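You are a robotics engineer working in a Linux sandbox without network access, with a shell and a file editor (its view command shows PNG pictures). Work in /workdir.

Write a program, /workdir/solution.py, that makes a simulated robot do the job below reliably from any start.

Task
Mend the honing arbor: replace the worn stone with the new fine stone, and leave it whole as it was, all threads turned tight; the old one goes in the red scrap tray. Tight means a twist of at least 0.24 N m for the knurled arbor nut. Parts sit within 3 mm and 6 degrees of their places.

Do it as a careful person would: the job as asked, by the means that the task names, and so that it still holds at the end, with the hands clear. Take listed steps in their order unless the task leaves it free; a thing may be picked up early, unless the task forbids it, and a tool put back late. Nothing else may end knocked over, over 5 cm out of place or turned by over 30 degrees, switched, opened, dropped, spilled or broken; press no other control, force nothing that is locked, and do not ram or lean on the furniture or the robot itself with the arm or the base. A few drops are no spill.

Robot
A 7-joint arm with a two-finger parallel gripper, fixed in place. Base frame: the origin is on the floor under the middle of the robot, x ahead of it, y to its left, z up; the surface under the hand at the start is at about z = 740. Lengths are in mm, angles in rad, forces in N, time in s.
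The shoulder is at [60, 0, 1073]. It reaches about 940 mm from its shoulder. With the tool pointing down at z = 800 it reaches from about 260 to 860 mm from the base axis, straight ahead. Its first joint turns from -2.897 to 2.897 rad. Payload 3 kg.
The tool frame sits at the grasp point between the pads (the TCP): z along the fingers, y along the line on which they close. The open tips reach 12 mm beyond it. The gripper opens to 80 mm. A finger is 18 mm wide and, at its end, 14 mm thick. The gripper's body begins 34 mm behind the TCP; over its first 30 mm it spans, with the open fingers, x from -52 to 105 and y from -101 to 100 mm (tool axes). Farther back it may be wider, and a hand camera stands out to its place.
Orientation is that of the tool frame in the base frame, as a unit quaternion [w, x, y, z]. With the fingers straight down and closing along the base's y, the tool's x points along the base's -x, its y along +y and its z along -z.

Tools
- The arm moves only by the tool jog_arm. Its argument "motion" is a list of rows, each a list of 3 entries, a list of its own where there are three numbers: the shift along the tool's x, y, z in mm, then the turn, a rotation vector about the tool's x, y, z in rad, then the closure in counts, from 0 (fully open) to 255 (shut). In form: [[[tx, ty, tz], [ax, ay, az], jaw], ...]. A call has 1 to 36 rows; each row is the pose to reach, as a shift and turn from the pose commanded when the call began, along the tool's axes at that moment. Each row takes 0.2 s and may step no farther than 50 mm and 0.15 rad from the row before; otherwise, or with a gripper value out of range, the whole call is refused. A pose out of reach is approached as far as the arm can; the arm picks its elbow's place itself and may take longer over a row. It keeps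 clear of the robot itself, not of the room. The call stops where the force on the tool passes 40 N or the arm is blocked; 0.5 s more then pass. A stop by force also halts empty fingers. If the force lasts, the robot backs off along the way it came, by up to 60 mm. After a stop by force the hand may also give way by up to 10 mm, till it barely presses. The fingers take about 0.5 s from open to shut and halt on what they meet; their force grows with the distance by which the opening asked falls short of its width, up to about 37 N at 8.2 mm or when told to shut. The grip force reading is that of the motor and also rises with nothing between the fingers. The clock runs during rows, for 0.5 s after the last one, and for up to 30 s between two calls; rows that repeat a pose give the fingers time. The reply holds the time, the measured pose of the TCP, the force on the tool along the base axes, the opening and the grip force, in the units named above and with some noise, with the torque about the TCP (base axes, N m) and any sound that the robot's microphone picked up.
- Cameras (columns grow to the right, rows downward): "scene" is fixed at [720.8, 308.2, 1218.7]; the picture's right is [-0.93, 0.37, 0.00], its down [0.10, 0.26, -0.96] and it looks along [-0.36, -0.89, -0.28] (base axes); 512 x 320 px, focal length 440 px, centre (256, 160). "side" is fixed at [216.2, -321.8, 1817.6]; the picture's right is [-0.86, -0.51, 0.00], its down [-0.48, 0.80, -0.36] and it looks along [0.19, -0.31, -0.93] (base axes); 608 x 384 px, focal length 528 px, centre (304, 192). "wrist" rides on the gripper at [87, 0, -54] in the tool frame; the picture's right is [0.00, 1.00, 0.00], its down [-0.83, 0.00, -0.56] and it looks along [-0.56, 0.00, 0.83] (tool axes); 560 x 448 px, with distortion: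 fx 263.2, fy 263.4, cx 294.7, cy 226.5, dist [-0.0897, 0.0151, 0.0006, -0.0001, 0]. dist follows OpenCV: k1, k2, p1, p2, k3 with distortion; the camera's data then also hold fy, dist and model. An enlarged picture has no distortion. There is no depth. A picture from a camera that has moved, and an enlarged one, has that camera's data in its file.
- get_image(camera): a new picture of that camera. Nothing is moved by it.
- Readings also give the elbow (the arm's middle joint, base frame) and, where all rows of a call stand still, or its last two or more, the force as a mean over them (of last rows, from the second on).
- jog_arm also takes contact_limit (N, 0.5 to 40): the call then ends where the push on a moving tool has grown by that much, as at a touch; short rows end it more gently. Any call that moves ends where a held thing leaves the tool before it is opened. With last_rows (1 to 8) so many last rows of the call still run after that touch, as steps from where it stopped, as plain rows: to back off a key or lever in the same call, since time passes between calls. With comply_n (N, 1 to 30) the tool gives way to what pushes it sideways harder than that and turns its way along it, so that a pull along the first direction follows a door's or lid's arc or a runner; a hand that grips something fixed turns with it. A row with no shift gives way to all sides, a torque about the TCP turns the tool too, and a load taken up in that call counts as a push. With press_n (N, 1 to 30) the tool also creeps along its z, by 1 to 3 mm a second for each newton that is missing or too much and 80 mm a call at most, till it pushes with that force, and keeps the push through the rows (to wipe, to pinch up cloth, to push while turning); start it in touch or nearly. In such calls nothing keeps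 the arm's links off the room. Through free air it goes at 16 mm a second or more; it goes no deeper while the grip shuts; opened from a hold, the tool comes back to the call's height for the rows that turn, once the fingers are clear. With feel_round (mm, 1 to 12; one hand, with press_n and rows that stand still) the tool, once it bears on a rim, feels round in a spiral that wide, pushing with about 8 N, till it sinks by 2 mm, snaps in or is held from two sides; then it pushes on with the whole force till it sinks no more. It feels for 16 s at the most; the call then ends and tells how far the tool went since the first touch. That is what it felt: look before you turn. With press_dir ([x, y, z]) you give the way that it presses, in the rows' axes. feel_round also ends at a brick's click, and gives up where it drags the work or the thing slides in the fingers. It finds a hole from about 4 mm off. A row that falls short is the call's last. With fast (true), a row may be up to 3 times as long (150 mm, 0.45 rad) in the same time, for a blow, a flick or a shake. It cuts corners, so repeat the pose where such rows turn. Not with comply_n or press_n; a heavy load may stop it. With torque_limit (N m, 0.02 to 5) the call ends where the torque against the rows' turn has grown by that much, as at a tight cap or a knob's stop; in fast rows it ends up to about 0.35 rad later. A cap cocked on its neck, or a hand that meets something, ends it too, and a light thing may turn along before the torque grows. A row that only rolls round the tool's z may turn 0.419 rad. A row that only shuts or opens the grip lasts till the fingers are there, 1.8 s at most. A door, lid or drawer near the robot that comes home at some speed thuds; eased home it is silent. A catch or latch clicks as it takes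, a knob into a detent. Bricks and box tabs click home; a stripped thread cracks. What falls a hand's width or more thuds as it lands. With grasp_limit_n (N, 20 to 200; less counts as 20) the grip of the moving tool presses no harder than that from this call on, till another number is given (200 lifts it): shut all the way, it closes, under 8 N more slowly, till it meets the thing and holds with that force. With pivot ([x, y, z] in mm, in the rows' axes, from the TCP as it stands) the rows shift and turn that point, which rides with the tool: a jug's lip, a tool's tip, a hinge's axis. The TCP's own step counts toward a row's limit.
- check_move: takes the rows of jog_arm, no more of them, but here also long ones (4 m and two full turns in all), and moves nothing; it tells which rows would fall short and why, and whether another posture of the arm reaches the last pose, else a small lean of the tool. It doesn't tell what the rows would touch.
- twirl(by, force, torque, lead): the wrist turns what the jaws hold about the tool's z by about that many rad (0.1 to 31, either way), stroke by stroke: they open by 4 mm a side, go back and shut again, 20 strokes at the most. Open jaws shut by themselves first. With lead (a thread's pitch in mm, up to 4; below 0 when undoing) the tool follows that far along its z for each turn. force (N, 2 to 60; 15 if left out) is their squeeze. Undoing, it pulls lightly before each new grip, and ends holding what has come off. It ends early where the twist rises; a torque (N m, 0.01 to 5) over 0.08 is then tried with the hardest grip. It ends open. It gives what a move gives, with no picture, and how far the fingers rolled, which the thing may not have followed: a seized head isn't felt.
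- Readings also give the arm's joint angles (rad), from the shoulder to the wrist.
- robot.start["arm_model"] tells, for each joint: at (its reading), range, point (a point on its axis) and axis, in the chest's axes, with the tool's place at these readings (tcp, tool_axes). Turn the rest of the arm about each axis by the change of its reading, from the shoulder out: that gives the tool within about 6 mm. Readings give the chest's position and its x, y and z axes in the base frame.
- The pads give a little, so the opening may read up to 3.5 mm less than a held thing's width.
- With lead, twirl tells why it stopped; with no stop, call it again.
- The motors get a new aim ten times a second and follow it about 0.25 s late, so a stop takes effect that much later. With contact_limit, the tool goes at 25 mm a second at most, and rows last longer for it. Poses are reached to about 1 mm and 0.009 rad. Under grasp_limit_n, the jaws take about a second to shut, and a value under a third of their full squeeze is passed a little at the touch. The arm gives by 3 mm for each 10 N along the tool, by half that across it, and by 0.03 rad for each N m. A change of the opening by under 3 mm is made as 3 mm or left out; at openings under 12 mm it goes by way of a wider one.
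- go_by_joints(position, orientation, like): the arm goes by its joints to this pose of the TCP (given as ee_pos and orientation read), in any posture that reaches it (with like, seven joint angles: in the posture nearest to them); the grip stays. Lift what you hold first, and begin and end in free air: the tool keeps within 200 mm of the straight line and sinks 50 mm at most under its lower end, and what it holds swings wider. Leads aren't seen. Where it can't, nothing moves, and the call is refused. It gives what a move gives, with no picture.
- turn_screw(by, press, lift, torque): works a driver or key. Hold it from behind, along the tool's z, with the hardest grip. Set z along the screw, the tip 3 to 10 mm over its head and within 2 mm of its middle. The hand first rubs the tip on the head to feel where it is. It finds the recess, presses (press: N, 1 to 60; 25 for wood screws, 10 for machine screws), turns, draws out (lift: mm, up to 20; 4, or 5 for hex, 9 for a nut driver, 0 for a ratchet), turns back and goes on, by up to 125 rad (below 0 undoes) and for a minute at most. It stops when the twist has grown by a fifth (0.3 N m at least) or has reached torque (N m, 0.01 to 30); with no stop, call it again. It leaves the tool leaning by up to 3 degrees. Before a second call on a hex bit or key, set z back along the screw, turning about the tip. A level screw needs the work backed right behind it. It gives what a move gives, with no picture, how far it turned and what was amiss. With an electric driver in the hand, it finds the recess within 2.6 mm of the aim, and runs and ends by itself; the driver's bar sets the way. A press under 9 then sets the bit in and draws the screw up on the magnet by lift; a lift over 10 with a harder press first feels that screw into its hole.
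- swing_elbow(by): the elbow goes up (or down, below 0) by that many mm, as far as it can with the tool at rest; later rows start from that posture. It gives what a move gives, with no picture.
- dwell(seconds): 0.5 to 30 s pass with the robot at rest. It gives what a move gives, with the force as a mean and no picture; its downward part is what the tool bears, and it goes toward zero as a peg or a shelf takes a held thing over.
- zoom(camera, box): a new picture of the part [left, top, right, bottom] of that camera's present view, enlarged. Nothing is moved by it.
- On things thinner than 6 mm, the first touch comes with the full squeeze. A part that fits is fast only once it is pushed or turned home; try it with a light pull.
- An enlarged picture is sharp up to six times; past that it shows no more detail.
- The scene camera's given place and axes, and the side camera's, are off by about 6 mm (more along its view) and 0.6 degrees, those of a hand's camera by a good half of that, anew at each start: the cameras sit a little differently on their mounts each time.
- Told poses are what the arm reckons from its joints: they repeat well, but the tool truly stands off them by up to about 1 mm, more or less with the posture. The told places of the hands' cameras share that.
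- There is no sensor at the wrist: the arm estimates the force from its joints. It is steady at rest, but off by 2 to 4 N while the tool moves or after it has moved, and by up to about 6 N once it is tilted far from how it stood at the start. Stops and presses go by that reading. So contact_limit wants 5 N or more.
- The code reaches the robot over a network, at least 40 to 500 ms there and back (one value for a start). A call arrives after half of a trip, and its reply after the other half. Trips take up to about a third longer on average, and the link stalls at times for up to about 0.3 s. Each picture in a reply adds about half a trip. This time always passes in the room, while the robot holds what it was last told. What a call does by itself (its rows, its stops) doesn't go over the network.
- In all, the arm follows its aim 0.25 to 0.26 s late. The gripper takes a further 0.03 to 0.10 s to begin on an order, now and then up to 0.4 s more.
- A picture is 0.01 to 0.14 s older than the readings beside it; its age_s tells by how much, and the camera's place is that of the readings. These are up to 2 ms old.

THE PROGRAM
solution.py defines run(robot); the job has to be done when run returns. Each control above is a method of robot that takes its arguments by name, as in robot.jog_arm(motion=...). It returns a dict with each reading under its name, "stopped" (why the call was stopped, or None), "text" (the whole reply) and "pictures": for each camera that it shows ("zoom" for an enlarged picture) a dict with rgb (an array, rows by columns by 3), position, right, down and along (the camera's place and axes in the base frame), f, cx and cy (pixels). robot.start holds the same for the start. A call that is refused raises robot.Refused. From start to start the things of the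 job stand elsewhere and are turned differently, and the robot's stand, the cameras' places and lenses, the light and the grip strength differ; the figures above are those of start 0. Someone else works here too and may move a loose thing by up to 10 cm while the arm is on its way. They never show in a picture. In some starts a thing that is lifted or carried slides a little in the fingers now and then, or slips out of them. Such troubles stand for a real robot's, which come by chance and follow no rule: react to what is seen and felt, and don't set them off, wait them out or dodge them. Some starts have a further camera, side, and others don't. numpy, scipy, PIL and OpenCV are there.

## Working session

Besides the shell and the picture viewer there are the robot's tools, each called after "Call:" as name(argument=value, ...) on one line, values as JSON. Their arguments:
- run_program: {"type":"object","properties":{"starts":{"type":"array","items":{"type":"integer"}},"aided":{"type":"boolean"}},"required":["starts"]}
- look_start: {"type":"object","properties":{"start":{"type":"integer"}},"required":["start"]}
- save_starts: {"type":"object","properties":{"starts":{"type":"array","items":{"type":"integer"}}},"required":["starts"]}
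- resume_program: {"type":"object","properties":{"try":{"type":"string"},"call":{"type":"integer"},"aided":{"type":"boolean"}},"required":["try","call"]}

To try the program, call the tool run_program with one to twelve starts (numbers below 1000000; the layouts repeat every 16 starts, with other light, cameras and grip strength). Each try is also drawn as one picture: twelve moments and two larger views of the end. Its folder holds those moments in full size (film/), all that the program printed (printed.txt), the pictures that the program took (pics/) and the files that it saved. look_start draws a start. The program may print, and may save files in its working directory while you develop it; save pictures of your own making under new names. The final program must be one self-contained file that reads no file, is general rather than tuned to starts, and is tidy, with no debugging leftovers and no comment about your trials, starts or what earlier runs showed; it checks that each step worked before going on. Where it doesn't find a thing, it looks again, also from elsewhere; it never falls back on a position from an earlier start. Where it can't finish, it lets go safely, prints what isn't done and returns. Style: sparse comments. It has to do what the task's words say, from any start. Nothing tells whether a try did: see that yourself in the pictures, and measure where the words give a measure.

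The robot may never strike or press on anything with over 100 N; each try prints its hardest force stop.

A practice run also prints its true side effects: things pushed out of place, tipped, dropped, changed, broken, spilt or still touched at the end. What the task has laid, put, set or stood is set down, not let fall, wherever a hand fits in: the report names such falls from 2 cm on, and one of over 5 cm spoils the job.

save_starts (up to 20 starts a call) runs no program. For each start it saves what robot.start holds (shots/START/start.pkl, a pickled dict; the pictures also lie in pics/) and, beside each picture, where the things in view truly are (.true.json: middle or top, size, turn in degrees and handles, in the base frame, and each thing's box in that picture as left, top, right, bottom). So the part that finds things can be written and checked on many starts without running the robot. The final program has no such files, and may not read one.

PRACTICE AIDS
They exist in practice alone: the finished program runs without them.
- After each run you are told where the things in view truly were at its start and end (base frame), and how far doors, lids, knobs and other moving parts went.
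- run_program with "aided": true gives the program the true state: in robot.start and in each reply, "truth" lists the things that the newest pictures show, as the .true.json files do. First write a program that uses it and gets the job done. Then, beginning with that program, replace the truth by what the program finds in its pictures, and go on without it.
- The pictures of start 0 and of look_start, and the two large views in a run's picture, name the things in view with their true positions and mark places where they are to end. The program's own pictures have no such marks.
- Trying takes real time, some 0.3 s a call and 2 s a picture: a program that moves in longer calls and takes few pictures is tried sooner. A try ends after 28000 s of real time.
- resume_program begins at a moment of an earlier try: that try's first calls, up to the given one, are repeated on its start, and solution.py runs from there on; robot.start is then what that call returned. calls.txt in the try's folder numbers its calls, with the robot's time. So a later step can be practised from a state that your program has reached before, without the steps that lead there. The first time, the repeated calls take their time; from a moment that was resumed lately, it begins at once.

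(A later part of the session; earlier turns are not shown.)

```bash
cd /workdir && sed -n 1,420p src/f_job.py
```

```text
# ---------------------------------------------------------------- the job

SEEN = 0.45  # the share of a part's edges that a picture has to show
TIGHT, TWIST_DOUBT = 0.24, 0.1  # N m
NUDGE = 0.07
UPRIGHT = np.zeros(1)


@dataclass
class Hold:
    """A part in the hand: its middle in the tool frame and the lean at which it is level."""
    part: Part
    centre: np.ndarray
    lean: float


class Job:
    def __init__(self, robot):
        self.robot = robot
        self.arm = Arm(robot)
        self.foot = self.plate = self.tray = self.card = self.hold = None
        self.cells = self.bare = None
        self.lies = {}

    # ---- what is where

    @property
    def bench(self):
        return self.foot[2]

    def seat(self, part):
        return Lie(self.foot + UP * (part.seat + part.height / 2), UP)

    def over_seat(self, part, lie):
        return lie.centre[2] - self.seat(part).centre[2]

    def on_shaft(self, lie):
        return norm((lie.centre - self.foot)[:2]) < 8 and lie.centre[2] > self.bench + SPACER.seat

    def floor_at(self, point):
        if self.plate.holds(point):
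            return self.bench + PLATE_TOP
        return self.bench + (TRAY_FLOOR if self.tray.holds(point) else 0)

    def held_lie(self):
        here = self.arm.pose
        return Lie(self.arm.tcp + self.arm.axes @ self.hold.centre,
                   tipped(self.arm.ahead(here), self.hold.lean - here[4]))

    def level_leans(self, lie, poses):
        """The leans at which a part gripped in these poses would be level and right way up."""
        return wrap(poses[..., 4] + np.arctan2(self.arm.ahead(poses) @ lie.axis, lie.axis[2]) - 1) + 1

    def note_hold(self, part, lie):
        arm = self.arm
        self.hold = Hold(part, (lie.centre - arm.tcp) @ arm.axes * [1, 0, 1], self.level_leans(lie, arm.pose))

    def obstacles(self, without=None, above=-np.inf):
        groups = [balls(self.foot + np.outer(heights, UP), radius) for heights, radius in
                  (([35, 50, 60], 22), (range(90, 145, 5), 8), (range(146, 162, 3), 6))]
        groups.append(balls(self.foot + circle(18, 20, 10), 12))
        if self.tray:
            groups += [balls(self.plate.face(12, 3) - UP * 6, 7), balls(self.tray.border(5) - UP * 3, 5)]
        if self.card:
            groups.append(balls(self.card.face(22), 16))
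        lies = {COARSE: self.seat(COARSE), SPACER: self.seat(SPACER), **self.lies}
        groups += [part_balls(part, lie) for part, lie in lies.items() if part != without]
        found = np.vstack(groups)
        return found[found[:, 2] + found[:, 3] > above + 5]

    # ---- moving

    def planner(self, opening):
        return Planner(self.arm, self.bench, self.obstacles(), opening, self.hold.part.radius if self.hold else 0)

    def move(self, goal, **options):
        """Moves, and tells whether something was in the way."""
        stopped = self.arm.move(goal, **options)
        self.check_hold(stopped)
        return stopped

    def check_hold(self, stopped):
        if self.hold is None:
            return
        if stopped:
            self.arm.grip(SHUT)
        part = self.hold.part
        if self.arm.opening < 2 * part.radius - 6:
            self.hold = None
            self.lies.pop(part, None)
            self.arm.grip(OPEN)
            self.rise()
            self.locate(part)
            raise Mishap(f"the {part.name} slipped out of the fingers")

    def travel(self, way):
        for goal in way:
            if norm((goal - self.arm.pose) * [1, 1, 1, 100, 100]) > 2 and self.move(goal):
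                raise Mishap("the arm was stopped on its way")

    def settle(self, goal):
        for _ in range(3):
            miss = self.arm.pose - goal
            if norm(miss[:3]) < 0.4 and norm(miss[3:]) < 0.01:
                return
            self.move(goal, step=10)

    def rise(self):
        here = self.arm.pose
        if here[2] < self.bench + CARRY - 2 and self.move(over(here, self.bench), step=8):
            raise Mishap("the hand was held back on its way up")

    # ---- looking

    def seek_arbor(self):
        """The arbor's rough foot and a view of the bench before it."""
        def look_at(point):
            arm.swing_round(pose(point - 190 * arm.outward(point) + UP * 340, CAMERA_IN))
            view = arm.look()
            return spot_arbor([view]), view

        arm = self.arm
        foot = spot_arbor([arm.view_of(picture) if name == "wrist" else View(picture)
                           for name, picture in self.robot.start["pictures"].items()])
        azimuths = arm.azimuth(arm.tcp) + np.array([0, -0.6, 0.6, -1.2, 1.2, -1.8, 1.8])
        guesses = [at_height(arm.shoulder + 700 * heading(a), NOMINAL_BENCH) for a in azimuths if abs(a) < 2.4]
        for guess in guesses if foot is None else [foot, *guesses]:
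            foot, view = look_at(guess)
            if foot is not None and norm(foot - guess) > 60:
                foot, view = look_at(foot)
            if foot is not None:
                return foot, view
        raise Trouble("the arbor was not found")

    def feel_nut(self, foot):
        """How much higher the nut's top is felt than it was seen."""
        arm, felt = self.arm, []
        touch = pose(foot + UP * (NUT.seat + NUT.height + 12.4), CAMERA_OUT)
        arm.grip(SHUT)
        arm.move(raised(touch, touch[2] + 8), step=5, contact_limit=8)
        for _ in range(4):
            if not arm.move(raised(touch, touch[2] - 20), step=1.2, contact_limit=6):
                break
            felt.append(arm.tcp[2] - touch[2])
            arm.move(raised(touch, arm.tcp[2] + 4), step=4)
            if len(felt) > 1 and abs(felt[-1] - felt[-2]) < 1:
                arm.move(raised(touch, foot[2] + felt[-1] + CARRY))
                print('felt', felt)
                return np.mean(felt[-2:])
        arm.move(raised(touch, foot[2] + CARRY))
        raise Mishap("the nut was not felt where it was seen")

    def measure_arbor(self):
        """Finds the arbor's axis and the camera's mount by eye, and the height by touch."""
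        arm = self.arm
        foot, overview = self.seek_arbor()
        views = []
        for swing in np.radians([-270, -180, -90, 0]):
            arm.move(pose(foot + UP * CARRY, swing))
            views.append(arm.zoom(foot + UP * 135, 58))
        mount, foot, found = calibrate(views, foot)
        print('calibrated', mount, foot, found)
        if np.median(found) < 0.35:
            raise Mishap("the arbor was not made out from near")
        rise = self.feel_nut(foot)
        mount[:3] += rise * views[0].told_axes[2]
        arm.mount, self.foot = mount, foot + UP * rise
        arm.wood_tone = overview.tone()
        overview.remount(mount)
        self.cells = cells_round(self.foot)
        self.bare = overview.has("bare", self.cells)
        self.lies = {part: self.seat(part) for part in (WORN, FLANGE, SLEEVE, NUT)}

    def go_to(self, goal):
        """Takes the open hand to a pose high over the bench, if there is a way."""
        plan = self.planner(80).choose(goal[None], np.arange(3.0)[:, None])
        if plan:
            self.arm.jaw = OPEN
            self.travel(plan[1])
        return plan is not None

    def lookouts(self):
        """Goes from one pose to the next in which the camera looks down on the bench, and gives its views."""
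        out = self.arm.outward(self.foot)
        for ahead, aside in ((0, 0), (-60, 170), (-60, -170), (-200, 0), (-150, 380), (-150, -380)):
            point = self.foot + ahead * out + aside * np.cross(UP, out) + UP * 340
            if self.go_to(pose(point, CAMERA_OUT, 0.55 + ahead / 700)):
                yield self.arm.look()

    def survey(self):
        """Finds the arbor's plate, the tray, the card and the bare bench; gives the view of the tray."""
        for view in self.lookouts():
            self.bare |= view.has("bare", self.cells)
            self.card = find_card(view, self.cells, self.arm.azimuth(self.foot)) or self.card
            self.plate = self.plate or find_box(view, "blue", PLATE_TOP, cells_round(self.foot, 120))
            tray = find_box(view, "red", TRAY_RIM, self.cells)
            if tray and self.plate:
                self.tray = tray
                return view
        raise Mishap("the scrap tray was not found")

    def see_on_shaft(self, part):
        """The part's lie if it is on the shaft, at whatever height, else None."""
        travel = (SHAFT_TOP - part.seat) / 2
        middle = Lie(self.seat(part).centre + UP * (travel - 1), UP)
        view = self.arm.zoom(middle.centre, part.radius + travel + 12)
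        lie, found = match(view, part, [middle], np.diag([1, 1, travel + 1]), [0.7, 0.7, 2, 0.003, 0.003])
        print('on shaft?', part.name, lie.centre - self.seat(part).centre, round(found, 2))
        gap = self.over_seat(part, lie)
        if found < SEEN or gap < -4:
            return None
        return Lie(lie.centre - UP * gap, UP) if part != NUT and gap < 4 else lie

    def see_loose(self, part, point):
        """The part's lie if it is near the point: flat, on its rim or leaning on something. Else None."""
        view, floor, others = self.arm.zoom(point, part.radius + 35), self.floor_at(point), self.obstacles(part)
        faces = [1, -1] if part == NUT else [1]
        kinds = [(np.outer(faces, UP), 22, 0.3, 0.003), (circle(1, 0, 32)[:16 * len(faces)], 18, 0.4, 0.06)]
        if (norm(others[:, :3] - point) - others[:, 3]).min() < part.radius + 10:
            kinds.append(([face * tipped(toward, tilt) for face in faces for tilt in (0.25, 0.55, 0.9)
                           for toward in circle(1, 0, 12)], 14, 1.5, 0.12))
        for axes, reach, rise, sway in kinds:
            guesses = [Lie(at_height(point, floor + depth(part, np.arccos(axis[2]))), axis) for axis in axes]
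            lie, found = match(view, part, guesses, reach * np.eye(3)[:2], [3, 3, rise, sway, sway])
            print('loose?', part.name, lie.centre, lie.axis if lie.tilt > 0.02 else '', round(found, 2), looks_like(view, part, lie))
            if found > SEEN and looks_like(view, part, lie):
                return lie
        return None

    def likely_spots(self, view, part, near):
        """Places where the picture has circles of the part's size, then those where anything lies."""
        cells = cells_round(at_height(view.eye, self.bench + part.height), 550)
        free = ~arbor_shape([]).hides(view.eye - self.foot, cells - self.foot)
        if self.card:
            free &= ~self.card.hides(view.eye, cells, -10)
        for other, lie in self.lies.items():
            free &= norm(cells - lie.centre) > other.radius
        rings = peaks(cells, ring_scores(view, cells, (part.radius - 0.5, part.marks[0])) * free, 1.2, part.radius)
        blobs = peaks(cells, blob_scores(view.has("thing", cells) & free, part.radius) * free, 0.1, part.radius)
        return [*rings[:4], *sorted(blobs[:16], key=lambda spot: norm((spot - near)[:2]))[:4]]

    def search(self, part, near):
        """Looks for a part all over the bench; one that seems tipped has to be seen from near as well."""
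        self.lies.pop(part, None)
        for view in self.lookouts():
            doubtful = []
            for spot in self.likely_spots(view, part, near):
                lie = self.see_loose(part, spot)
                if lie and lie.flat:
                    return lie
                if lie:
                    doubtful.append(lie.centre)
            for spot in doubtful:
                if self.go_to(pose(spot - 90 * self.arm.outward(spot) + UP * CARRY, CAMERA_OUT, 0.55)):
                    lie = self.see_loose(part, spot)
                    if lie and norm(lie.centre - spot) < 6:
                        return lie
        raise Trouble(f"the {part.name} was not found")

    def locate(self, part):
        if part not in self.lies:
            seat_free = all(not self.on_shaft(lie) or other.seat < part.seat for other, lie in self.lies.items())
            at_arbor = seat_free and norm((self.arm.tcp - self.foot)[:2]) < 25
            self.lies[part] = (at_arbor and self.see_on_shaft(part)) or self.search(part, self.arm.tcp)
        return self.lies[part]

    def confirm(self, part):
        """Looks at a part from near; tells whether it still is where it was thought to be."""
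        was = self.lies[part]
        if self.on_shaft(was):
            lie = self.see_on_shaft(part) or was
        else:
            lie = self.see_loose(part, was.centre)
        self.lies[part] = lie or self.search(part, was.centre)
        return lie and norm(lie.centre - was.centre) < 4 and norm(lie.axis - was.axis) < 0.15

    def see_hold(self):
        """Measures how the part sits in the fingers."""
        arm, part = self.arm, self.hold.part
        view = arm.zoom(self.held_lie().centre, part.radius + 22)
        self.check_hold(None)
        was = self.held_lie()
        guesses = [Lie(was.centre, turn(arm.axes[:, 1] * tilt) @ was.axis) for tilt in sorted(span(0.36, 0.09), key=abs)]
        lie, found = match(view, part, guesses, 12 * arm.axes.T[::2], [4, 4, 4, 0.1, 0.1])
        if found > SEEN:
            self.note_hold(part, lie)
        print('hold', part.name, (lie.centre - arm.tcp) @ arm.axes, 'moved', (lie.centre - was.centre) @ arm.axes, np.degrees(self.hold.lean - arm.pose[4]).round(1), round(found, 2))

    # ---- handling

    def grasps(self, part, lie):
        """Ways to grip a part: rows of (swing, lean, shallow), the leans at which it would be level, and costs."""
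        swings = SWINGS
        if not lie.flat:
            toward = lie.bearing - self.arm.azimuth(lie.centre)
            swings = SWINGS[1:] + toward % np.radians(15)
            swings = swings[np.abs(np.sin(swings - toward) * np.sin(lie.tilt)) < 0.3]
        leans = UPRIGHT if part == NUT and self.on_shaft(lie) else LEANS
        grasps = grid(swings, leans, [0] if self.on_shaft(lie) else [0, 1])
        poses = grasp_poses(self.arm, part, lie, *grasps.T)
        levels = self.level_leans(lie, poses)
        near = self.obstacles(part, above=lie.centre[2] - depth(part, lie.tilt))
        askew = np.abs(self.arm.axes_of(poses)[:, :, 1] @ lie.axis)
        costs = self.planner(gape(part)).weigh(poses, near) + 8 * np.abs(levels) + 20 * grasps[:, 2] + 150 * askew
        return grasps, levels, costs

    def drag(self, part):
        """Draws a ring that the hand can't grip to a freer place, with a fingertip in its bore."""
        arm, start = self.arm, self.lies[part].centre
        top = start + UP * part.height / 2
        swings, leans, sides = grid(SWINGS, LEANS[LEANS > 0.39], [-47, 47]).T
        corners = np.column_stack([np.full(len(sides), -9), sides, np.full(len(sides), 12)])
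        planner, near = self.planner(80), self.obstacles(part, above=start[2] - part.height / 2)

        def hooks(point):
            return poses_with(arm, corners, point - 4 * UP, swings, leans)

        def in_the_way(shift):
            path = start + np.outer(np.linspace(0, 1, 8), shift)
            low = near[near[:, 2] < top[2] + 12]
            gaps = (norm(path[:, None, :2] - low[:, :2]) - low[:, 3]).min(1) - part.radius
            return gaps.min() < min(gaps[0] - 1, 2)

        first = planner.weigh(hooks(top), near)
        usable = np.isfinite(first).any(0)
        if not usable.any() or part.marks[0] < 8:
            raise Mishap(f"the hand can't get at the {part.name}")
        swings, leans, corners, first = swings[usable], leans[usable], corners[usable], first[:, usable]
        options = []
        for shift in np.vstack([circle(length, 0, 16) for length in (25, 50, 85)]):
            if not in_the_way(shift):
                costs = np.max([first] + [planner.weigh(hooks(top + k * shift), near) for k in (0.5, 1)], 0)
                if np.isfinite(costs.min()):
                    after = self.grasps(part, Lie(start + shift, UP))[2].min()
                    options.append((min(after, 100 + arm.outward(start) @ shift) + costs.min(), shift, costs))
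        _, shift, costs = min(options, key=lambda option: option[0], default=(0, 0, first + np.inf))
        plan = planner.choose(hooks(top), costs)
        if plan is None:
            raise Mishap(f"the hand can't get at the {part.name}")
        index, way = plan
        print('drag', shift, np.degrees([swings[index], leans[index]]), corners[index], costs.min())
        arm.jaw = OPEN
        self.travel(way)
        if not self.confirm(part):
            return
        top = at_height(self.lies[part].centre, top[2])
        hook, end = hooks(top)[index], hooks(top + shift)[index]
        self.move(over(hook, self.bench))
        if self.move(raised(hook, hook[2] + 10), step=5, contact_limit=8):
            raise Mishap(f"the hand met something over the {part.name}")
        self.settle(raised(hook, hook[2] + 10))
        self.move(raised(hook, hook[2] - 1), step=1, contact_limit=5)
        print('hooked', arm.tcp - hook[:3], arm.force)
        self.move(raised(end, arm.tcp[2] + 0.5), step=4, contact_limit=12)
        print('dragged', arm.tcp - end[:3], arm.force)
        self.lies[part] = Lie(self.lies[part].centre + (arm.tcp - hook[:3]) * [1, 1, 0], UP)
        self.rise()
        self.confirm(part)

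    def approach(self, part, leans):
        """Brings the open hand over a part; gives the pose that grips it."""
        seen_twice = False
        for _ in range(8):
            lie = self.locate(part)
            grasps, levels, costs = self.grasps(part, lie)
            costs += 100 * (np.abs(levels[:, None] - leans).min(1) > 0.04)
            costs += 300 * np.abs(levels - np.clip(levels, LEANS[0], LEANS[-1]))
            plan = self.planner(gape(part)).choose(grasp_poses(self.arm, part, lie, *grasps.T), costs)
            if plan is None:
                self.drag(part)
                continue
            print('grasp', part.name, grasps[plan[0]] * [57.3, 57.3, 1], costs[:, plan[0]].round(), len(plan[1]), np.isfinite(costs.min(0)).sum())
            self.arm.jaw = jaw_for(gape(part))
            self.travel(plan[1])
            if seen_twice or self.confirm(part):
                return grasp_poses(self.arm, part, self.lies[part], *grasps[[plan[0]]].T)[0]
            seen_twice = norm(self.lies[part].centre - lie.centre) < 4
        raise Mishap(f"the hand did not get at the {part.name}")

    def pick(self, part, leans):
        """Lifts a part from wherever it is, if it can be done so that it is level at one of the leans."""
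        arm = self.arm
        goal = self.approach(part, leans)
        self.move(over(goal, self.bench))
        self.move(goal, step=5, contact_limit=8)
        if norm(arm.tcp - goal[:3]) > 3:
            raise Mishap(f"the fingers met something over the {part.name}")
        arm.grip(SHUT)
        print('gripped', part.name, arm.opening, arm.tcp - goal[:3])
        if not -4 < arm.opening - 2 * part.radius < 2:
            raise Mishap(f"the fingers missed the {part.name}")
        self.note_hold(part, self.lies[part])
        if part == NUT and self.on_shaft(self.lies[NUT]):
            self.unscrew()
        del self.lies[part]
        self.rise()
        self.see_hold()

    def put_poses(self, spots, swings):
        """Poses in which the held part rests on the spots: as level as the hand allows, or at least on its rim."""
        lean = max(np.clip(self.hold.lean, LEANS[0], LEANS[-1] + 0.04), min(self.hold.lean - 1.66, 1.1))
        centres = spots + UP * depth(self.hold.part, self.hold.lean - lean)
        poses = poses_with(self.arm, self.hold.centre, centres, swings, lean)
        return raised(poses, np.maximum(poses[:, 2], spots[:, 2] + hand_depth(lean) + 4 * (lean > 0.9)))

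    def carry(self, spots):
        """Brings the held part over the best of the spots; gives the pose that sets it down, or None."""
        order, swings = grid(range(len(spots)), SWINGS).T
        spots = spots[order.astype(int)]
        poses, planner = self.put_poses(spots, swings), self.planner(gape(self.hold.part))
        costs = planner.weigh(poses, self.obstacles(above=spots[0, 2])) + order
        plan = planner.choose(poses, costs)
        print('carry', plan and (spots[plan[0]], np.degrees(poses[plan[0], 3:]), costs[:, plan[0]].round(), len(plan[1])))
        if plan is None:
            return None
        self.travel(plan[1])
        self.see_hold()
        return self.put_poses(spots, swings)[plan[0]]

    def let_go(self):
```

```bash
cd /workdir && sed -n '421,$p' src/f_job.py
```

```text
        part = self.hold.part
        self.lies[part], self.hold = self.held_lie(), None
        self.arm.grip(jaw_for(gape(part)))
        self.rise()

    def set_down(self, goal):
        """Sets the held part down at the goal; tells whether the place was free."""
        part = self.hold.part
        self.move(over(goal, self.bench))
        if not self.move(raised(goal, goal[2] + 5), step=5, contact_limit=8):
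            self.move(raised(goal, goal[2] - 4), step=1.5, contact_limit=6)
        print('set down', part.name, self.arm.tcp - goal[:3])
        if self.arm.tcp[2] > goal[2] + 8:
            self.rise()
            return False
        self.let_go()
        self.confirm(part)
        return True

    def park(self):
        """Sets the held part on a free place of the bench."""
        room = CELL * ndimage.distance_transform_edt(ndimage.binary_closing(self.bare, iterations=2))
        cells, room = self.cells[::10, ::10].reshape(-1, 3), room[::10, ::10].ravel()
        for centre, radius in [(self.tray.centre, 80), *((lie.centre, 30) for lie in self.lies.values())]:
            room = np.minimum(room, norm(cells - centre) - radius)
        costs = (norm((cells - self.arm.tcp)[:, :2]) + 8 * np.maximum(85 - room, 0)
                 + 3 * np.maximum(np.abs(self.arm.reach(cells) - 630) - 90, 0)
                 + 3 * np.maximum(180 - norm(cells - self.foot), 0))
        costs[room < 45] = np.inf
        for _ in range(6):
            spot = cells[costs.argmin()]
            goal = self.carry(spot[None]) if np.isfinite(costs.min()) else None
            if goal is not None and self.set_down(goal):
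                return
            costs[norm(cells - spot) < 70] = np.inf
        raise Mishap(f"no free place was found for the {self.hold.part.name}")

    def slide_on(self):
        """Lowers the held part over the shaft; tells whether it went down to its seat or onto the thread."""
        arm, part = self.arm, self.hold.part
        if part == NUT and abs(self.hold.lean) > 0.05:
            return False
        goal = self.carry((self.foot + UP * part.seat)[None])
        if goal is None or abs(goal[4] - self.hold.lean) > 0.02:
            return False
        top = goal[2] + SHAFT_TOP - part.seat
        home = top - 3 if part == NUT else goal[2] + 2.5
        self.settle(raised(goal, top + 5))
        self.move(raised(goal, top - 9), step=1.5, contact_limit=6)
        print('entered', part.name, arm.tcp - at_height(goal, top), arm.force)
        if arm.tcp[2] > top - 3:
            self.check_hold(arm.press(6, feel_round=3))
            print('felt round', arm.tcp - at_height(goal, top), arm.force)
        if part != NUT and arm.tcp[2] < top - 3:
            for limit in (6, 9, 12):
                self.move(raised(arm.pose, goal[2] - 3), step=2.5, contact_limit=limit)
                print('slid', part.name, arm.tcp - goal[:3], arm.force)
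                if arm.tcp[2] < home:
                    break
        if arm.tcp[2] > home:
            self.rise()
            return False
        if part == NUT:
            self.check_hold(arm.press(5))
            arm.roll(min(1.5, arm.roll_room(1)), press_n=5, pivot=self.hold.centre.tolist())
        self.let_go()
        lie = self.see_on_shaft(part)
        if lie is None:
            del self.lies[part]
            raise Mishap(f"the {part.name} is not on the shaft")
        self.lies[part] = lie
        if part != NUT and self.over_seat(part, lie) > 3:
            raise Mishap(f"the {part.name} is not down on its seat")
        return True

    def deliver(self, part, target, put):
        """Fetches a part for a target lie, taking it anew from the bench until put succeeds."""
        grasps, _, costs = self.grasps(part, target)
        leans = np.unique(grasps[costs.min(0) < costs.min() + 15, 1])
        print('deliver', part.name, np.degrees(leans))
        if not len(leans):
            raise Mishap(f"the hand can't reach the place for the {part.name}")
        for _ in range(5):
            if self.hold is None:
                self.pick(part, leans)
            if LEANS[0] - 0.02 < self.hold.lean < LEANS[-1] + 0.06 and put():
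                return
            self.park()
        raise Mishap(f"the {part.name} did not go into its place")

    # ---- the nut

    def release_nut(self):
        self.hold = None
        self.arm.grip(jaw_for(2 * NUT.radius + 14))

    def regrip_nut(self, way):
        """Takes the nut anew, wound back for a long turn that way; gives its height over its seat."""
        arm = self.arm
        self.release_nut()
        arm.roll(-way * arm.roll_room(-way), step=0.41)
        lie = self.see_on_shaft(NUT)
        if lie is None:
            self.lies.pop(NUT, None)
            raise Mishap("the nut is not on the shaft")
        self.lies[NUT] = lie
        self.move(grasp_poses(arm, NUT, lie, arm.pose[3:4], UPRIGHT)[0], step=5)
        arm.grip(SHUT)
        self.note_hold(NUT, lie)
        self.check_hold(None)
        return self.over_seat(NUT, lie)

    def unscrew(self):
        arm = self.arm
        for _ in range(16):
            height = self.regrip_nut(-1)
            self.check_hold(arm.roll(-arm.roll_room(-1), PITCH, bound=True))
            if height > 7:
                here = arm.pose
                self.move(raised(here, here[2] + 5), step=1, contact_limit=5)
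                print('pull', arm.tcp - here[:3], arm.force)
                if arm.tcp[2] > here[2] + 3.5:
                    return
                self.move(here)
        raise Mishap("the nut did not come off")

    def screw_on(self):
        """Puts the nut on and runs it down to the sleeve."""
        arm, heights = self.arm, [np.inf] * 2
        self.put_on(NUT)
        while heights[-1] > 1.2:
            heights.append(self.regrip_nut(1))
            if heights[-1] < 0.6:
                break
            if heights[-1] > heights[-3] - 1:
                raise Mishap("the nut does not run down its thread")
            stopped = arm.roll(arm.roll_room(1), PITCH, bound=True, torque_limit=0.25)
            print('stroke', round(heights[-1], 2), stopped)
            self.check_hold(stopped)
        self.release_nut()

    def twists(self, count):
        """The twist felt after each of so many small turns."""
        readings = []
        for _ in range(count):
            self.check_hold(self.arm.roll(NUDGE, bound=True))
            readings.append(self.arm.twist)
        print('twist', np.array(readings))
        return np.array(readings)

    def tighten(self):
        """Turns the nut till the pads skid on its knurl, and weighs the twist against that of the empty hand."""
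        arm = self.arm
        if self.hold or not self.on_shaft(self.locate(NUT)):
            self.screw_on()
        self.approach(NUT, UPRIGHT)
        height = self.regrip_nut(1)
        self.check_hold(arm.roll(12 * NUDGE, PITCH / 2, step=NUDGE, bound=True))
        loaded = self.twists(16)
        self.release_nut()
        arm.roll(-14 * NUDGE)
        twist = np.convolve(loaded, np.ones(3) / 3, "valid").max() - self.twists(10).mean()
        print('The twist', round(twist, 2), round(height, 2))
        self.rise()
        if twist < TIGHT + TWIST_DOUBT or height > 2:
            raise Mishap("the nut is not tight on its seat")

    # ---- the steps

    def take_off(self, part):
        if self.hold is None and self.on_shaft(self.locate(part)):
            self.pick(part, UPRIGHT)
        if self.hold:
            self.park()

    def scrapped(self):
        """Looks whether the worn stone lies in the tray."""
        def inside(lie):
            return self.tray.holds(lie.centre, WORN.radius - 5) and lie.flat

        view, lie = self.survey(), self.locate(WORN)
        if self.on_shaft(lie):
            return False
        print('scrapped?', self.tray.sides @ (lie.centre - self.tray.centre), view.share("red", lie.centre + circle(20, WORN.height / 2, 24)))
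        if not inside(lie) or view.share("red", lie.centre + circle(20, WORN.height / 2, 24)) > 0.4:
            self.confirm(WORN)
        return inside(self.lies[WORN])

    def lay_in_tray(self):
        middle = at_height(self.tray.centre, self.bench + TRAY_FLOOR)
        goal = self.carry(middle + grid([0, -1, 1], [0, -1, 1]) * (self.tray.halves - 47) @ self.tray.sides)
        if goal is None:
            return False
        share = self.arm.look().share("red", self.tray.border(8, 4) - UP * 8)
        print('tray red', share)
        if share < 0.4:
            raise Mishap("the tray is no longer where it was seen")
        return self.set_down(goal)

    def scrap(self):
        if self.hold:
            self.park()
        if not self.scrapped():
            target = Lie(at_height(self.tray.centre, self.bench + TRAY_FLOOR + WORN.height / 2), UP)
            self.deliver(WORN, target, self.lay_in_tray)
            if not self.scrapped():
                raise Mishap("the worn stone does not lie in the tray")

    def put_on(self, part):
        self.deliver(part, self.seat(part), self.slide_on)

    def recover(self):
        """Frees the hand of all but what it has lifted, and takes it up."""
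        if self.hold and self.hold.part in self.lies:
            self.hold = None
        if self.hold is None:
            self.arm.grip(jaw_for(self.arm.opening + 20))
        if self.foot is not None:
            self.rise()

    def insist(self, step, *arguments):
        for attempt in range(8):
            try:
                if attempt:
                    print(f"Trying again, since {reason}.")
                    self.recover()
                return step(*arguments)
            except (Mishap, self.robot.Refused) as mishap:
                reason = str(mishap)
        raise Trouble(reason)

    def withdraw(self):
        self.recover()
        if self.hold:
            self.park()


def run(robot):
    job = Job(robot)
    steps = [("find the arbor", job.measure_arbor), ("look over the bench", job.survey),
             ("find the fine stone", job.locate, FINE)]
    steps += [(f"take off the {part.name}", job.take_off, part) for part in (NUT, SLEEVE, FLANGE)]
    steps += [("lay the worn stone in the scrap tray", job.scrap)]
    steps += [(f"put on the {part.name}", job.put_on, part) for part in (FINE, FLANGE, SLEEVE)]
    steps += [("screw on the nut", job.screw_on), ("tighten the nut", job.tighten),
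              ("see that the worn stone is still in the tray", job.scrap)]
    while steps:
        try:
            job.insist(*steps[0][1:])
        except Trouble as trouble:
            print(f"Stopped, since {trouble}. Not done: {'; '.join(step[0] for step in steps)}.")
            with suppress(Trouble):
                job.insist(job.withdraw)
            return
        steps.pop(0)
    print("Done.")
```

```bash
cd /workdir && cat src/b_view.py src/c_find.py
```

```text
# ---------------------------------------------------------------- pictures

class View:
    """A picture with its camera; mount is a correction of the camera's place and axes."""

    def __init__(self, picture, mount=np.zeros(6), hand=None, wood_tone=None):
        self.rgb = np.asarray(picture["rgb"], np.float32)
        self.size = np.array(self.rgb.shape[1::-1])
        self.told_eye = np.array(picture["position"], float)
        self.told_axes = np.column_stack([picture[k] for k in ("right", "down", "along")])
        self.focal = np.array([picture["f"], picture.get("fy", picture["f"])])
        self.centre = np.array([picture["cx"], picture["cy"]]) - 0.5
        self.dist = picture.get("dist")
        self.hand = hand
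        self.wood_tone = wood_tone
        self.gradients = {}
        self.masks = None
        self.remount(mount)

    def remount(self, mount):
        self.eye = self.told_eye + self.told_axes @ mount[:3]
        self.axes = self.told_axes @ turn(mount[3:])

    def project(self, points):
        local = (points - self.eye) @ self.axes
        xy = local[..., :2] / np.maximum(local[..., 2:], 1.0)
        r2 = (xy ** 2).sum(-1)
        if self.dist is not None:
            k1, k2, p1, p2, k3 = self.dist
            x, y = xy[..., 0], xy[..., 1]
            gain = 1 + r2 * (k1 + r2 * (k2 + r2 * k3))
            xy = np.stack([x * gain + 2 * p1 * x * y + p2 * (r2 + 2 * x * x),
                           y * gain + 2 * p2 * x * y + p1 * (r2 + 2 * y * y)], -1)
        behind = (local[..., 2] < 1) | (r2 > 4)
        return np.where(behind[..., None], -1e4, xy * self.focal + self.centre)

    def shows(self, points):
        """Which points fall in the picture and are not behind the robot's own hand."""
        uv = self.project(points)
        shown = ((uv > 2) & (uv < self.size - 3)).all(-1)
        if self.hand is None:
            return shown
        tcp, axes, opening = self.hand
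        eye = (self.eye - tcp) @ axes
        ray = (points - self.eye) @ axes + 1e-9
        for low, high in hand_boxes(opening)[:7]:
            a, b = (low - 1.5 - eye) / ray, (high + 1.5 - eye) / ray
            enter, leave = np.minimum(a, b).max(-1), np.maximum(a, b).min(-1)
            shown &= (enter > leave) | (enter > 1) | (leave < 0)
        return shown

    def sample(self, image, uv):
        cols = np.clip(np.rint(uv[..., 0]), 0, self.size[0] - 1).astype(int)
        rows = np.clip(np.rint(uv[..., 1]), 0, self.size[1] - 1).astype(int)
        return image[rows, cols]

    def scale(self, point):
        """Pixels per mm at the point."""
        return self.focal[0] / ((point - self.eye) @ self.axes[:, 2])

    def tone(self):
        """The colour of the bench's wood, against which faint colours are judged."""
        if self.wood_tone is None:
            wood = self.mask("wood")
            self.wood_tone = np.median(self.rgb[wood | ~wood.any()], 0) + 4
        return self.wood_tone

    def mask(self, name):
        if self.masks is None:
            smooth = cv2.GaussianBlur(self.rgb, (0, 0), 0.8) + 4
            r, g, b = np.moveaxis(smooth, -1, 0)
            self.masks = masks = {
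                "blue": (b > 1.25 * r) & (b > 1.08 * g),
                "green": (g > 1.08 * r) & (g > 1.02 * b),
                "red": (r > 1.75 * g) & (r > 1.75 * b),
                "wood": (r > 1.2 * b) & (g > 1.09 * b) & (r > g) & (r < 1.52 * g) & (r > 49),
            }
            r, g, b = np.moveaxis(smooth / self.tone(), -1, 0)
            masks["bare"] = (np.abs(r / g - 1) < 0.1) & (np.abs(b / g - 0.95) < 0.19) & (g > 0.45)
            masks["pale"] = (b > 1.13 * g) & (b < 1.6 * g) & (r < g) & (g > 0.7)
            masks["pink"] = (b > 1.18 * g) & (r > 1.04 * g) & (r < 1.4 * g) & (g > 0.45)
            masks["thing"] = ~(masks["bare"] | masks["blue"] | masks["red"])
        return self.masks[name]

    def has(self, colour, points):
        return self.sample(self.mask(colour), self.project(points)) & self.shows(points)

    def share(self, colour, points):
        """The share of the visible points (last axis) that have the named colour."""
        seen = self.shows(points)
        hits = self.sample(self.mask(colour), self.project(points)) & seen
        return hits.sum(-1) / (seen.sum(-1) + 1)

    def contrast(self, uv, normals, blur, exact=False):
        """The colour change per pixel across the given directions."""
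        if blur not in self.gradients:
            image = cv2.GaussianBlur(16 * np.sqrt(self.rgb + 8), (0, 0), blur)
            self.gradients[blur] = [cv2.Sobel(image, cv2.CV_32F, *d) / 8 for d in ((1, 0), (0, 1))]
        if exact:
            where = uv.astype(np.float32)
            gx, gy = (cv2.remap(g, where, None, cv2.INTER_CUBIC) for g in self.gradients[blur])
        else:
            gx, gy = (self.sample(g, uv) for g in self.gradients[blur])
        return norm(gx * normals[..., :1] + gy * normals[..., 1:])


def hand_boxes(opening):
    """Corners of boxes round the fingers, the palm and what stands out from it, in the tool frame."""
    h = opening / 2
    boxes = []
    for x, y0, y1, z0, z1 in ((9, 0, 14.5, -7, 12), (10, 7, 21, -17, -7), (10.5, 11, 27, -34, -17)):
        boxes += [((-x, h + y0, z0), (x, h + y1, z1)), ((-x, -h - y1, z0), (x, -h - y0, z1))]
    boxes += [((-18, -104, -126), (18, 101, -34)), ((-52, -17, -80), (-30, 17, -37)),
              ((-32, -100, -130), (32, 100, -62)), ((-38, -86, -146), (38, 0, -112)),
              ((30, -12, -85), (72, 12, -58)), ((72, -13, -73), (106, 13, -37))]
    return np.array(boxes, float)


class Shape:
    """The edges of round parts stacked on one axis."""

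    def __init__(self, stack, shaft=False):
        self.rings, self.walls, self.solids = [], [], []
        for part, z in stack:
            r, c, top = part.radius, part.chamfer, z + part.height
            neck, under = part.collar[0], z + part.collar[1]
            self.rings += [(r - c, top, 1.0), (r, top - c, 0.4), (r, under + c, 0.5), (r - c, under, 1.0)]
            self.rings += [(mark, face, 1.0) for mark in part.marks for face in (z, top)]
            self.walls.append((r, under + c, top - c))
            self.solids += [(r, under + c, top - c), (r - c, under, top)]
            if neck:
                self.rings.append((neck, z, 0.7))
                self.walls.append((neck, z, under + c))
                self.solids.append(self.walls[-1])
        if shaft:
            self.rings += [(5.0, SHAFT_TOP, 2.0), (8.0, SHAFT_TOP - 22, 1.0)]
            self.walls += [(8.0, 70.0, SHAFT_TOP - 22), (5.9, SHAFT_TOP - 18, SHAFT_TOP - 1.5)]
            self.solids += self.walls[-2:]

    def hides(self, eye, points):
        ray = eye - points
        flat = (ray[..., :2] ** 2).sum(-1) + 1e-9
        nearest = -(points[..., :2] * ray[..., :2]).sum(-1) / flat
        hidden = np.zeros(nearest.shape, bool)
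        for r, z0, z1 in self.solids:
            a, b = ((z - points[..., 2]) / (ray[..., 2] + 1e-9) for z in (z0 + 0.1, z1 - 0.1))
            first, last = np.maximum(np.minimum(a, b), 0), np.minimum(np.maximum(a, b), 1)
            t = np.minimum(np.maximum(nearest, first), last)
            hidden |= (first < last) & (norm((points + t[..., None] * ray)[..., :2]) < r - 0.15)
        return hidden

    def edges(self, view, place, axes=np.eye(3), gap=1.5):
        """Visible edge points in the shape's frame, their normals in the picture and weights."""
        eye = (view.eye - place) @ axes
        rows = []
        for r, z, weight in self.rings:
            points = circle(r, z, max(12, int(2 * np.pi * r / gap)))
            rows.append((points, np.cross(UP, points) / r, np.full(len(points), weight)))
        for r, z0, z1 in self.walls:
            if norm(eye[:2]) > 1.2 * r:
                zs = np.arange(z0 + 1, z1, gap)
                for side in (-1, 1):
                    angle = np.arctan2(eye[1], eye[0]) + side * np.arccos(r / norm(eye[:2]))
                    rows.append((heading(angle) * r + np.outer(zs, UP), np.tile(UP, (len(zs), 1)),
                                 np.full(len(zs), 0.5)))
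        points, tangents, weights = (np.concatenate(column) for column in zip(*rows))
        world = place + points @ axes.T
        keep = ~self.hides(eye, points) & view.shows(world)
        along = view.project(world + 0.1 * tangents @ axes.T) - view.project(world)
        normals = along[:, ::-1] * [1, -1] / (norm(along)[:, None] + 1e-12)
        return points[keep], normals[keep], weights[keep]


def loose_shape(part):
    return Shape([(part, -part.height / 2)])


def arbor_shape(parts):
    return Shape([(part, part.seat) for part in (COARSE, SPACER, *parts)], shaft=True)


def strength(contrast, half):
    return contrast ** 2 / (contrast ** 2 + half ** 2)


def edge_score(view, uv, normals, blur):
    across = view.contrast(uv, normals, blur)
    along = view.contrast(uv, normals[..., ::-1] * [1, -1], blur)
    return np.log1p(blur * np.maximum(across - along, 0) / 2)


def sweep(view, shape, place, shifts, axes=np.eye(3), blur=2.0):
    """The shifted place at which the shape's edges match the picture best, and its score."""
    points, normals, weights = shape.edges(view, place, axes, gap=3.0)
    if len(points) < 12:
        return place, 0.0
    uv = view.project(place + shifts[:, None] + points @ axes.T)
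    scores = edge_score(view, uv, normals, blur) @ weights / weights.sum()
    return place + shifts[scores.argmax()], scores.max()


def fit_edges(views, shape, pose_of, spread, widths=(4, 4, 3, 3, 2, 2, 1.4, 1, 1)):
    """Fits parameters x, with the given prior spread, so that the shape at pose_of(x, i)
    lies on the edges of view i. Gives x and, for each view, the share of edges found."""
    spread = np.asarray(spread, float)
    x = np.zeros(len(spread))
    offsets = span(8, 0.5)
    for width in widths:
        lhs, rhs, found = np.diag(spread ** -2), -x / spread ** 2, []
        for i, view in enumerate(views):
            points, normals, weights = shape.edges(view, *pose_of(x, i))
            if len(points) < 12:
                found.append(0.0)
                continue

            def pixels(values):
                place, axes = pose_of(values, i)
                return view.project(place + points @ axes.T)

            moved = [pixels(x + step) for step in np.diag(spread * 1e-3)]
            uv = pixels(x)
            slope = np.stack([((m - uv) * normals).sum(1) for m in moved], 1) / (spread * 1e-3)
            c = view.contrast(uv[:, None] + offsets[:, None] * normals[:, None],
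                              normals[:, None], 1.0, exact=True)
            before, here, after = c[:, :-2], c[:, 1:-1], c[:, 2:]
            peak = (here > before) & (here >= after)
            where = offsets[1:-1] + peak * 0.25 * (after - before) / np.maximum(2 * here - before - after, 1e-6)
            votes = peak * strength(here, 3.5) * np.exp(-0.5 * (where / width) ** 2)
            miss = where[np.arange(len(votes)), votes.argmax(1)]
            trust = weights * votes.max(1)
            lhs += 0.3 * slope.T @ (slope * trust[:, None])
            rhs += 0.3 * slope.T @ (miss * trust)
            found.append(trust.sum() / weights.sum())
        x = x + np.linalg.solve(lhs, rhs)
    return x, np.array(found)


# ---------------------------------------------------------------- finding things

def arbor_likeness(view, feet):
    """How much the picture looks like the arbor standing on each foot point, from 0 to 1."""
    front = (view.eye - feet) * [1, 1, 0]
    front = (front / (norm(front)[:, None] + 1e-6))[:, None]
    left = np.cross(UP, front)

    def share(name, radius, z, angles):
        a = np.radians(angles)[:, None]
        return view.share(name, feet[:, None] + radius * (np.cos(a) * front + np.sin(a) * left) + z * UP)

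    plate = share("blue", 45, 13, [-130, -100, -70, -40, 0, 40, 70, 100, 130])
    stone = share("green", 28, 80, [-50, -25, 0, 25, 50])
    bench = share("wood", 108, 0, [-120, -90, -60, -30, 0, 30, 60, 90, 120])
    return np.cbrt(plate * stone * bench)


def spot_arbor(views):
    """The arbor's rough foot point, or None."""
    def best(feet):
        scores = np.array([arbor_likeness(view, feet) for view in views])
        total = (scores ** 3).sum(0)
        top = feet[total.argmax()]
        near = (total >= 0.85 * total.max()) & (norm(feet - top) < 40)
        return feet[near].mean(0), scores[:, total.argmax()].max()

    feet = grid(span(1000, 9), span(1000, 9), [NOMINAL_BENCH])
    feet = feet[(norm(feet[:, :2]) > 300) & (norm(feet[:, :2]) < 1000)]
    foot, _ = best(feet)
    foot, score = best(foot + grid(span(30, 2), span(30, 2), [0]))
    return foot if score > 0.55 else None


def calibrate(views, foot):
    """The wrist camera's mount and the arbor's foot, from views of the whole arbor from several sides."""
    shape = arbor_shape([WORN, FLANGE, SLEEVE, NUT])
    spread = np.array([4.0] * 3 + [0.007] * 3 + [20, 20, 0.05])
    rows, seen = [np.diag(1 / spread)], [np.zeros(9)]
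    for view in views:
        view.remount(np.zeros(6))
        ray = foot + UP * NUT.seat - view.eye
        frame = np.array([view.axes[:, 0], np.cross(ray, view.axes[:, 0]), ray])
        frame /= norm(frame)[:, None]
        place, _ = sweep(view, shape, foot, grid(span(21, 1.5), span(21, 1.5), span(12, 6)) @ frame, blur=3.0)
        place, _ = sweep(view, shape, place, grid(span(2, 0.4), span(2, 0.4), span(8, 2)) @ frame)
        effect = np.hstack([-view.axes, -np.cross(view.axes.T, ray).T, np.eye(3)])
        weight = frame / np.array([[0.7], [0.7], [4.0]])
        rows.append(weight @ effect)
        seen.append(weight @ (place - foot))
    rough = np.linalg.lstsq(np.vstack(rows), np.concatenate(seen), rcond=None)[0]

    def pose_of(x, i):
        views[i].remount(rough[:6] + x[:6])
        return foot + rough[6:] + x[6:9] + x[9 + 3 * i:12 + 3 * i], np.eye(3)

    x, found = fit_edges(views, shape, pose_of, [*spread, *[0.2] * 3 * len(views)])
    return rough[:6] + x[:6], foot + rough[6:] + x[6:9], found


CELL = 2.5


def cells_round(middle, reach=500.0):
    ticks = span(reach, CELL)
    return (middle + grid(ticks, ticks, [0])).reshape(len(ticks), len(ticks), 3)


def patches(cells, marked, smallest, largest):
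    """The cells of each marked patch whose area is in the range, largest first."""
    labels, _ = ndimage.label(ndimage.binary_opening(ndimage.binary_closing(marked), np.ones((2, 2))))
    areas = np.bincount(labels.ravel()) * CELL ** 2
    return [cells[labels == i] for i in np.argsort(-areas) if i > 0 and smallest < areas[i] < largest]


def find_box(view, colour, height, cells):
    """The top of the largest low box of a colour that stands on the cells, or None."""
    marked = view.has(colour, cells) & view.has(colour, cells + UP * height)
    for patch in patches(cells, marked, 4000, 30000):
        (x, y), size, angle = cv2.minAreaRect(patch[:, :2].astype(np.float32))
        if min(size) > 100 and max(size) > 125:
            return Rectangle(np.array([x, y, patch[0, 2] + height]), heading(np.radians([angle, angle + 90])),
                             np.array(size) / 2)
    return None


def find_card(view, cells, facing):
    """The face of the instruction card, which leans back from about the given way, or None."""
    def card_at(centre, angle):
        back = heading(angle)
        sides = np.array([np.cross(UP, back), back * np.cos(CARD_SLOPE) + UP * np.sin(CARD_SLOPE)])
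        return Rectangle(centre, sides, CARD_HALVES)

    def likeness(card, shifts, band):
        inside, outside = (view.share("pale", shifts[:, None] + card.border(3 * band, margin))
                           for margin in (band, -band))
        return inside - outside

    pale = patches(cells, view.has("pale", cells), 8000, np.inf)
    if not pale:
        return None
    centre, angle = pale[0].mean(0) + UP * CARD_HALVES[1] * np.sin(CARD_SLOPE), facing
    for step, angle_step in ((30, 0.16), (12, 0.06), (5, 0.02)):
        shifts = grid(span(5 * step, step), span(5 * step, step), [0])
        angles = angle + span(6 * angle_step, angle_step)
        scores = np.array([likeness(card_at(centre, a), shifts, 1.3 * step) for a in angles])
        i, j = np.unravel_index(scores.argmax(), scores.shape)
        centre, angle = centre + shifts[j], angles[i]
    return card_at(centre, angle)


def peaks(cells, scores, least, radius):
    """The cells where the scores peak, the highest first."""
    found = (scores > least) & (scores == ndimage.maximum_filter(scores, int(2 * radius / CELL)))
    return cells[found][np.argsort(-scores[found])]


def blob_scores(marked, radius):
    """For each cell, how much the marked cells gather in a spot of about that radius round it."""
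    narrow, wide = (cv2.GaussianBlur(marked.astype(np.float32), (0, 0), k * radius / CELL) for k in (0.6, 1.3))
    return narrow - wide


def ring_scores(view, cells, radii):
    """For each cell, how plainly circles of all these radii are seen round it."""
    uv, shown = view.project(cells), view.shows(cells)
    scores = np.zeros((len(radii), *shown.shape))
    for out in circle(1, 0, 24)[:12]:
        along = view.project(cells + np.cross(UP, out)) - uv
        along /= norm(along)[..., None] + 1e-9
        edge = edge_score(view, uv, along[..., ::-1] * [1, -1], 1.0) * shown
        for score, radius in zip(scores, radii):
            score += sum(ndimage.shift(edge, side * radius * out[:2] / CELL, order=1) for side in (-1, 1)) / 24
    return scores.prod(0) ** (1 / len(radii))


def looks_like(view, part, lie):
    """Whether the lie is well in view and has the part's colours: the stones differ in nothing else."""
    body = lie.centre + np.vstack([circle(k * part.radius, 0, 24) for k in (0.4, 0.75, 0.9)]) @ lie.axes.T
    if part in (WORN, FINE) and (view.share("pink", body) > 0.18) != (part == FINE):
        return False
    return view.shows(body).mean() > 0.55 and (lie.flat or view.share("red", body) + view.share("blue", body) < 0.45)


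def match(view, part, guesses, reach, spread):
    """Finds a part near one of the guessed lies; gives its lie and the share of its edges seen.

    The rows of reach span the shifts to try; spread is the doubt left in the middle and the axis."""
    def refine(start):
        def lie_of(x):
            return Lie(start.centre + x[:3], start.axes @ turn([x[3], x[4], 0]) @ UP)

        x, found = fit_edges([view], shape, lambda x, _: (lie_of(x).centre, lie_of(x).axes), spread)
        return lie_of(x), found[0]

    def merit(fit):
        lie, found = fit
        return (found - 0.25) * shape.edges(view, lie.centre, lie.axes)[2].sum()

    shape = loose_shape(part)
    step = max(4 / view.scale(guesses[0].centre), 0.7)
    blur = 0.7 * step * view.scale(guesses[0].centre)
    shifts = grid(*(span(1, step / length) for length in norm(reach))) @ reach
    swept = [sweep(view, shape, guess.centre, shifts, guess.axes, blur) for guess in guesses]
    best = np.argsort([-score for _, score in swept])[:3]
    starts = [guesses[0], *(Lie(swept[i][0], guesses[i].axis) for i in best)]
    return max(map(refine, starts), key=merit)
```

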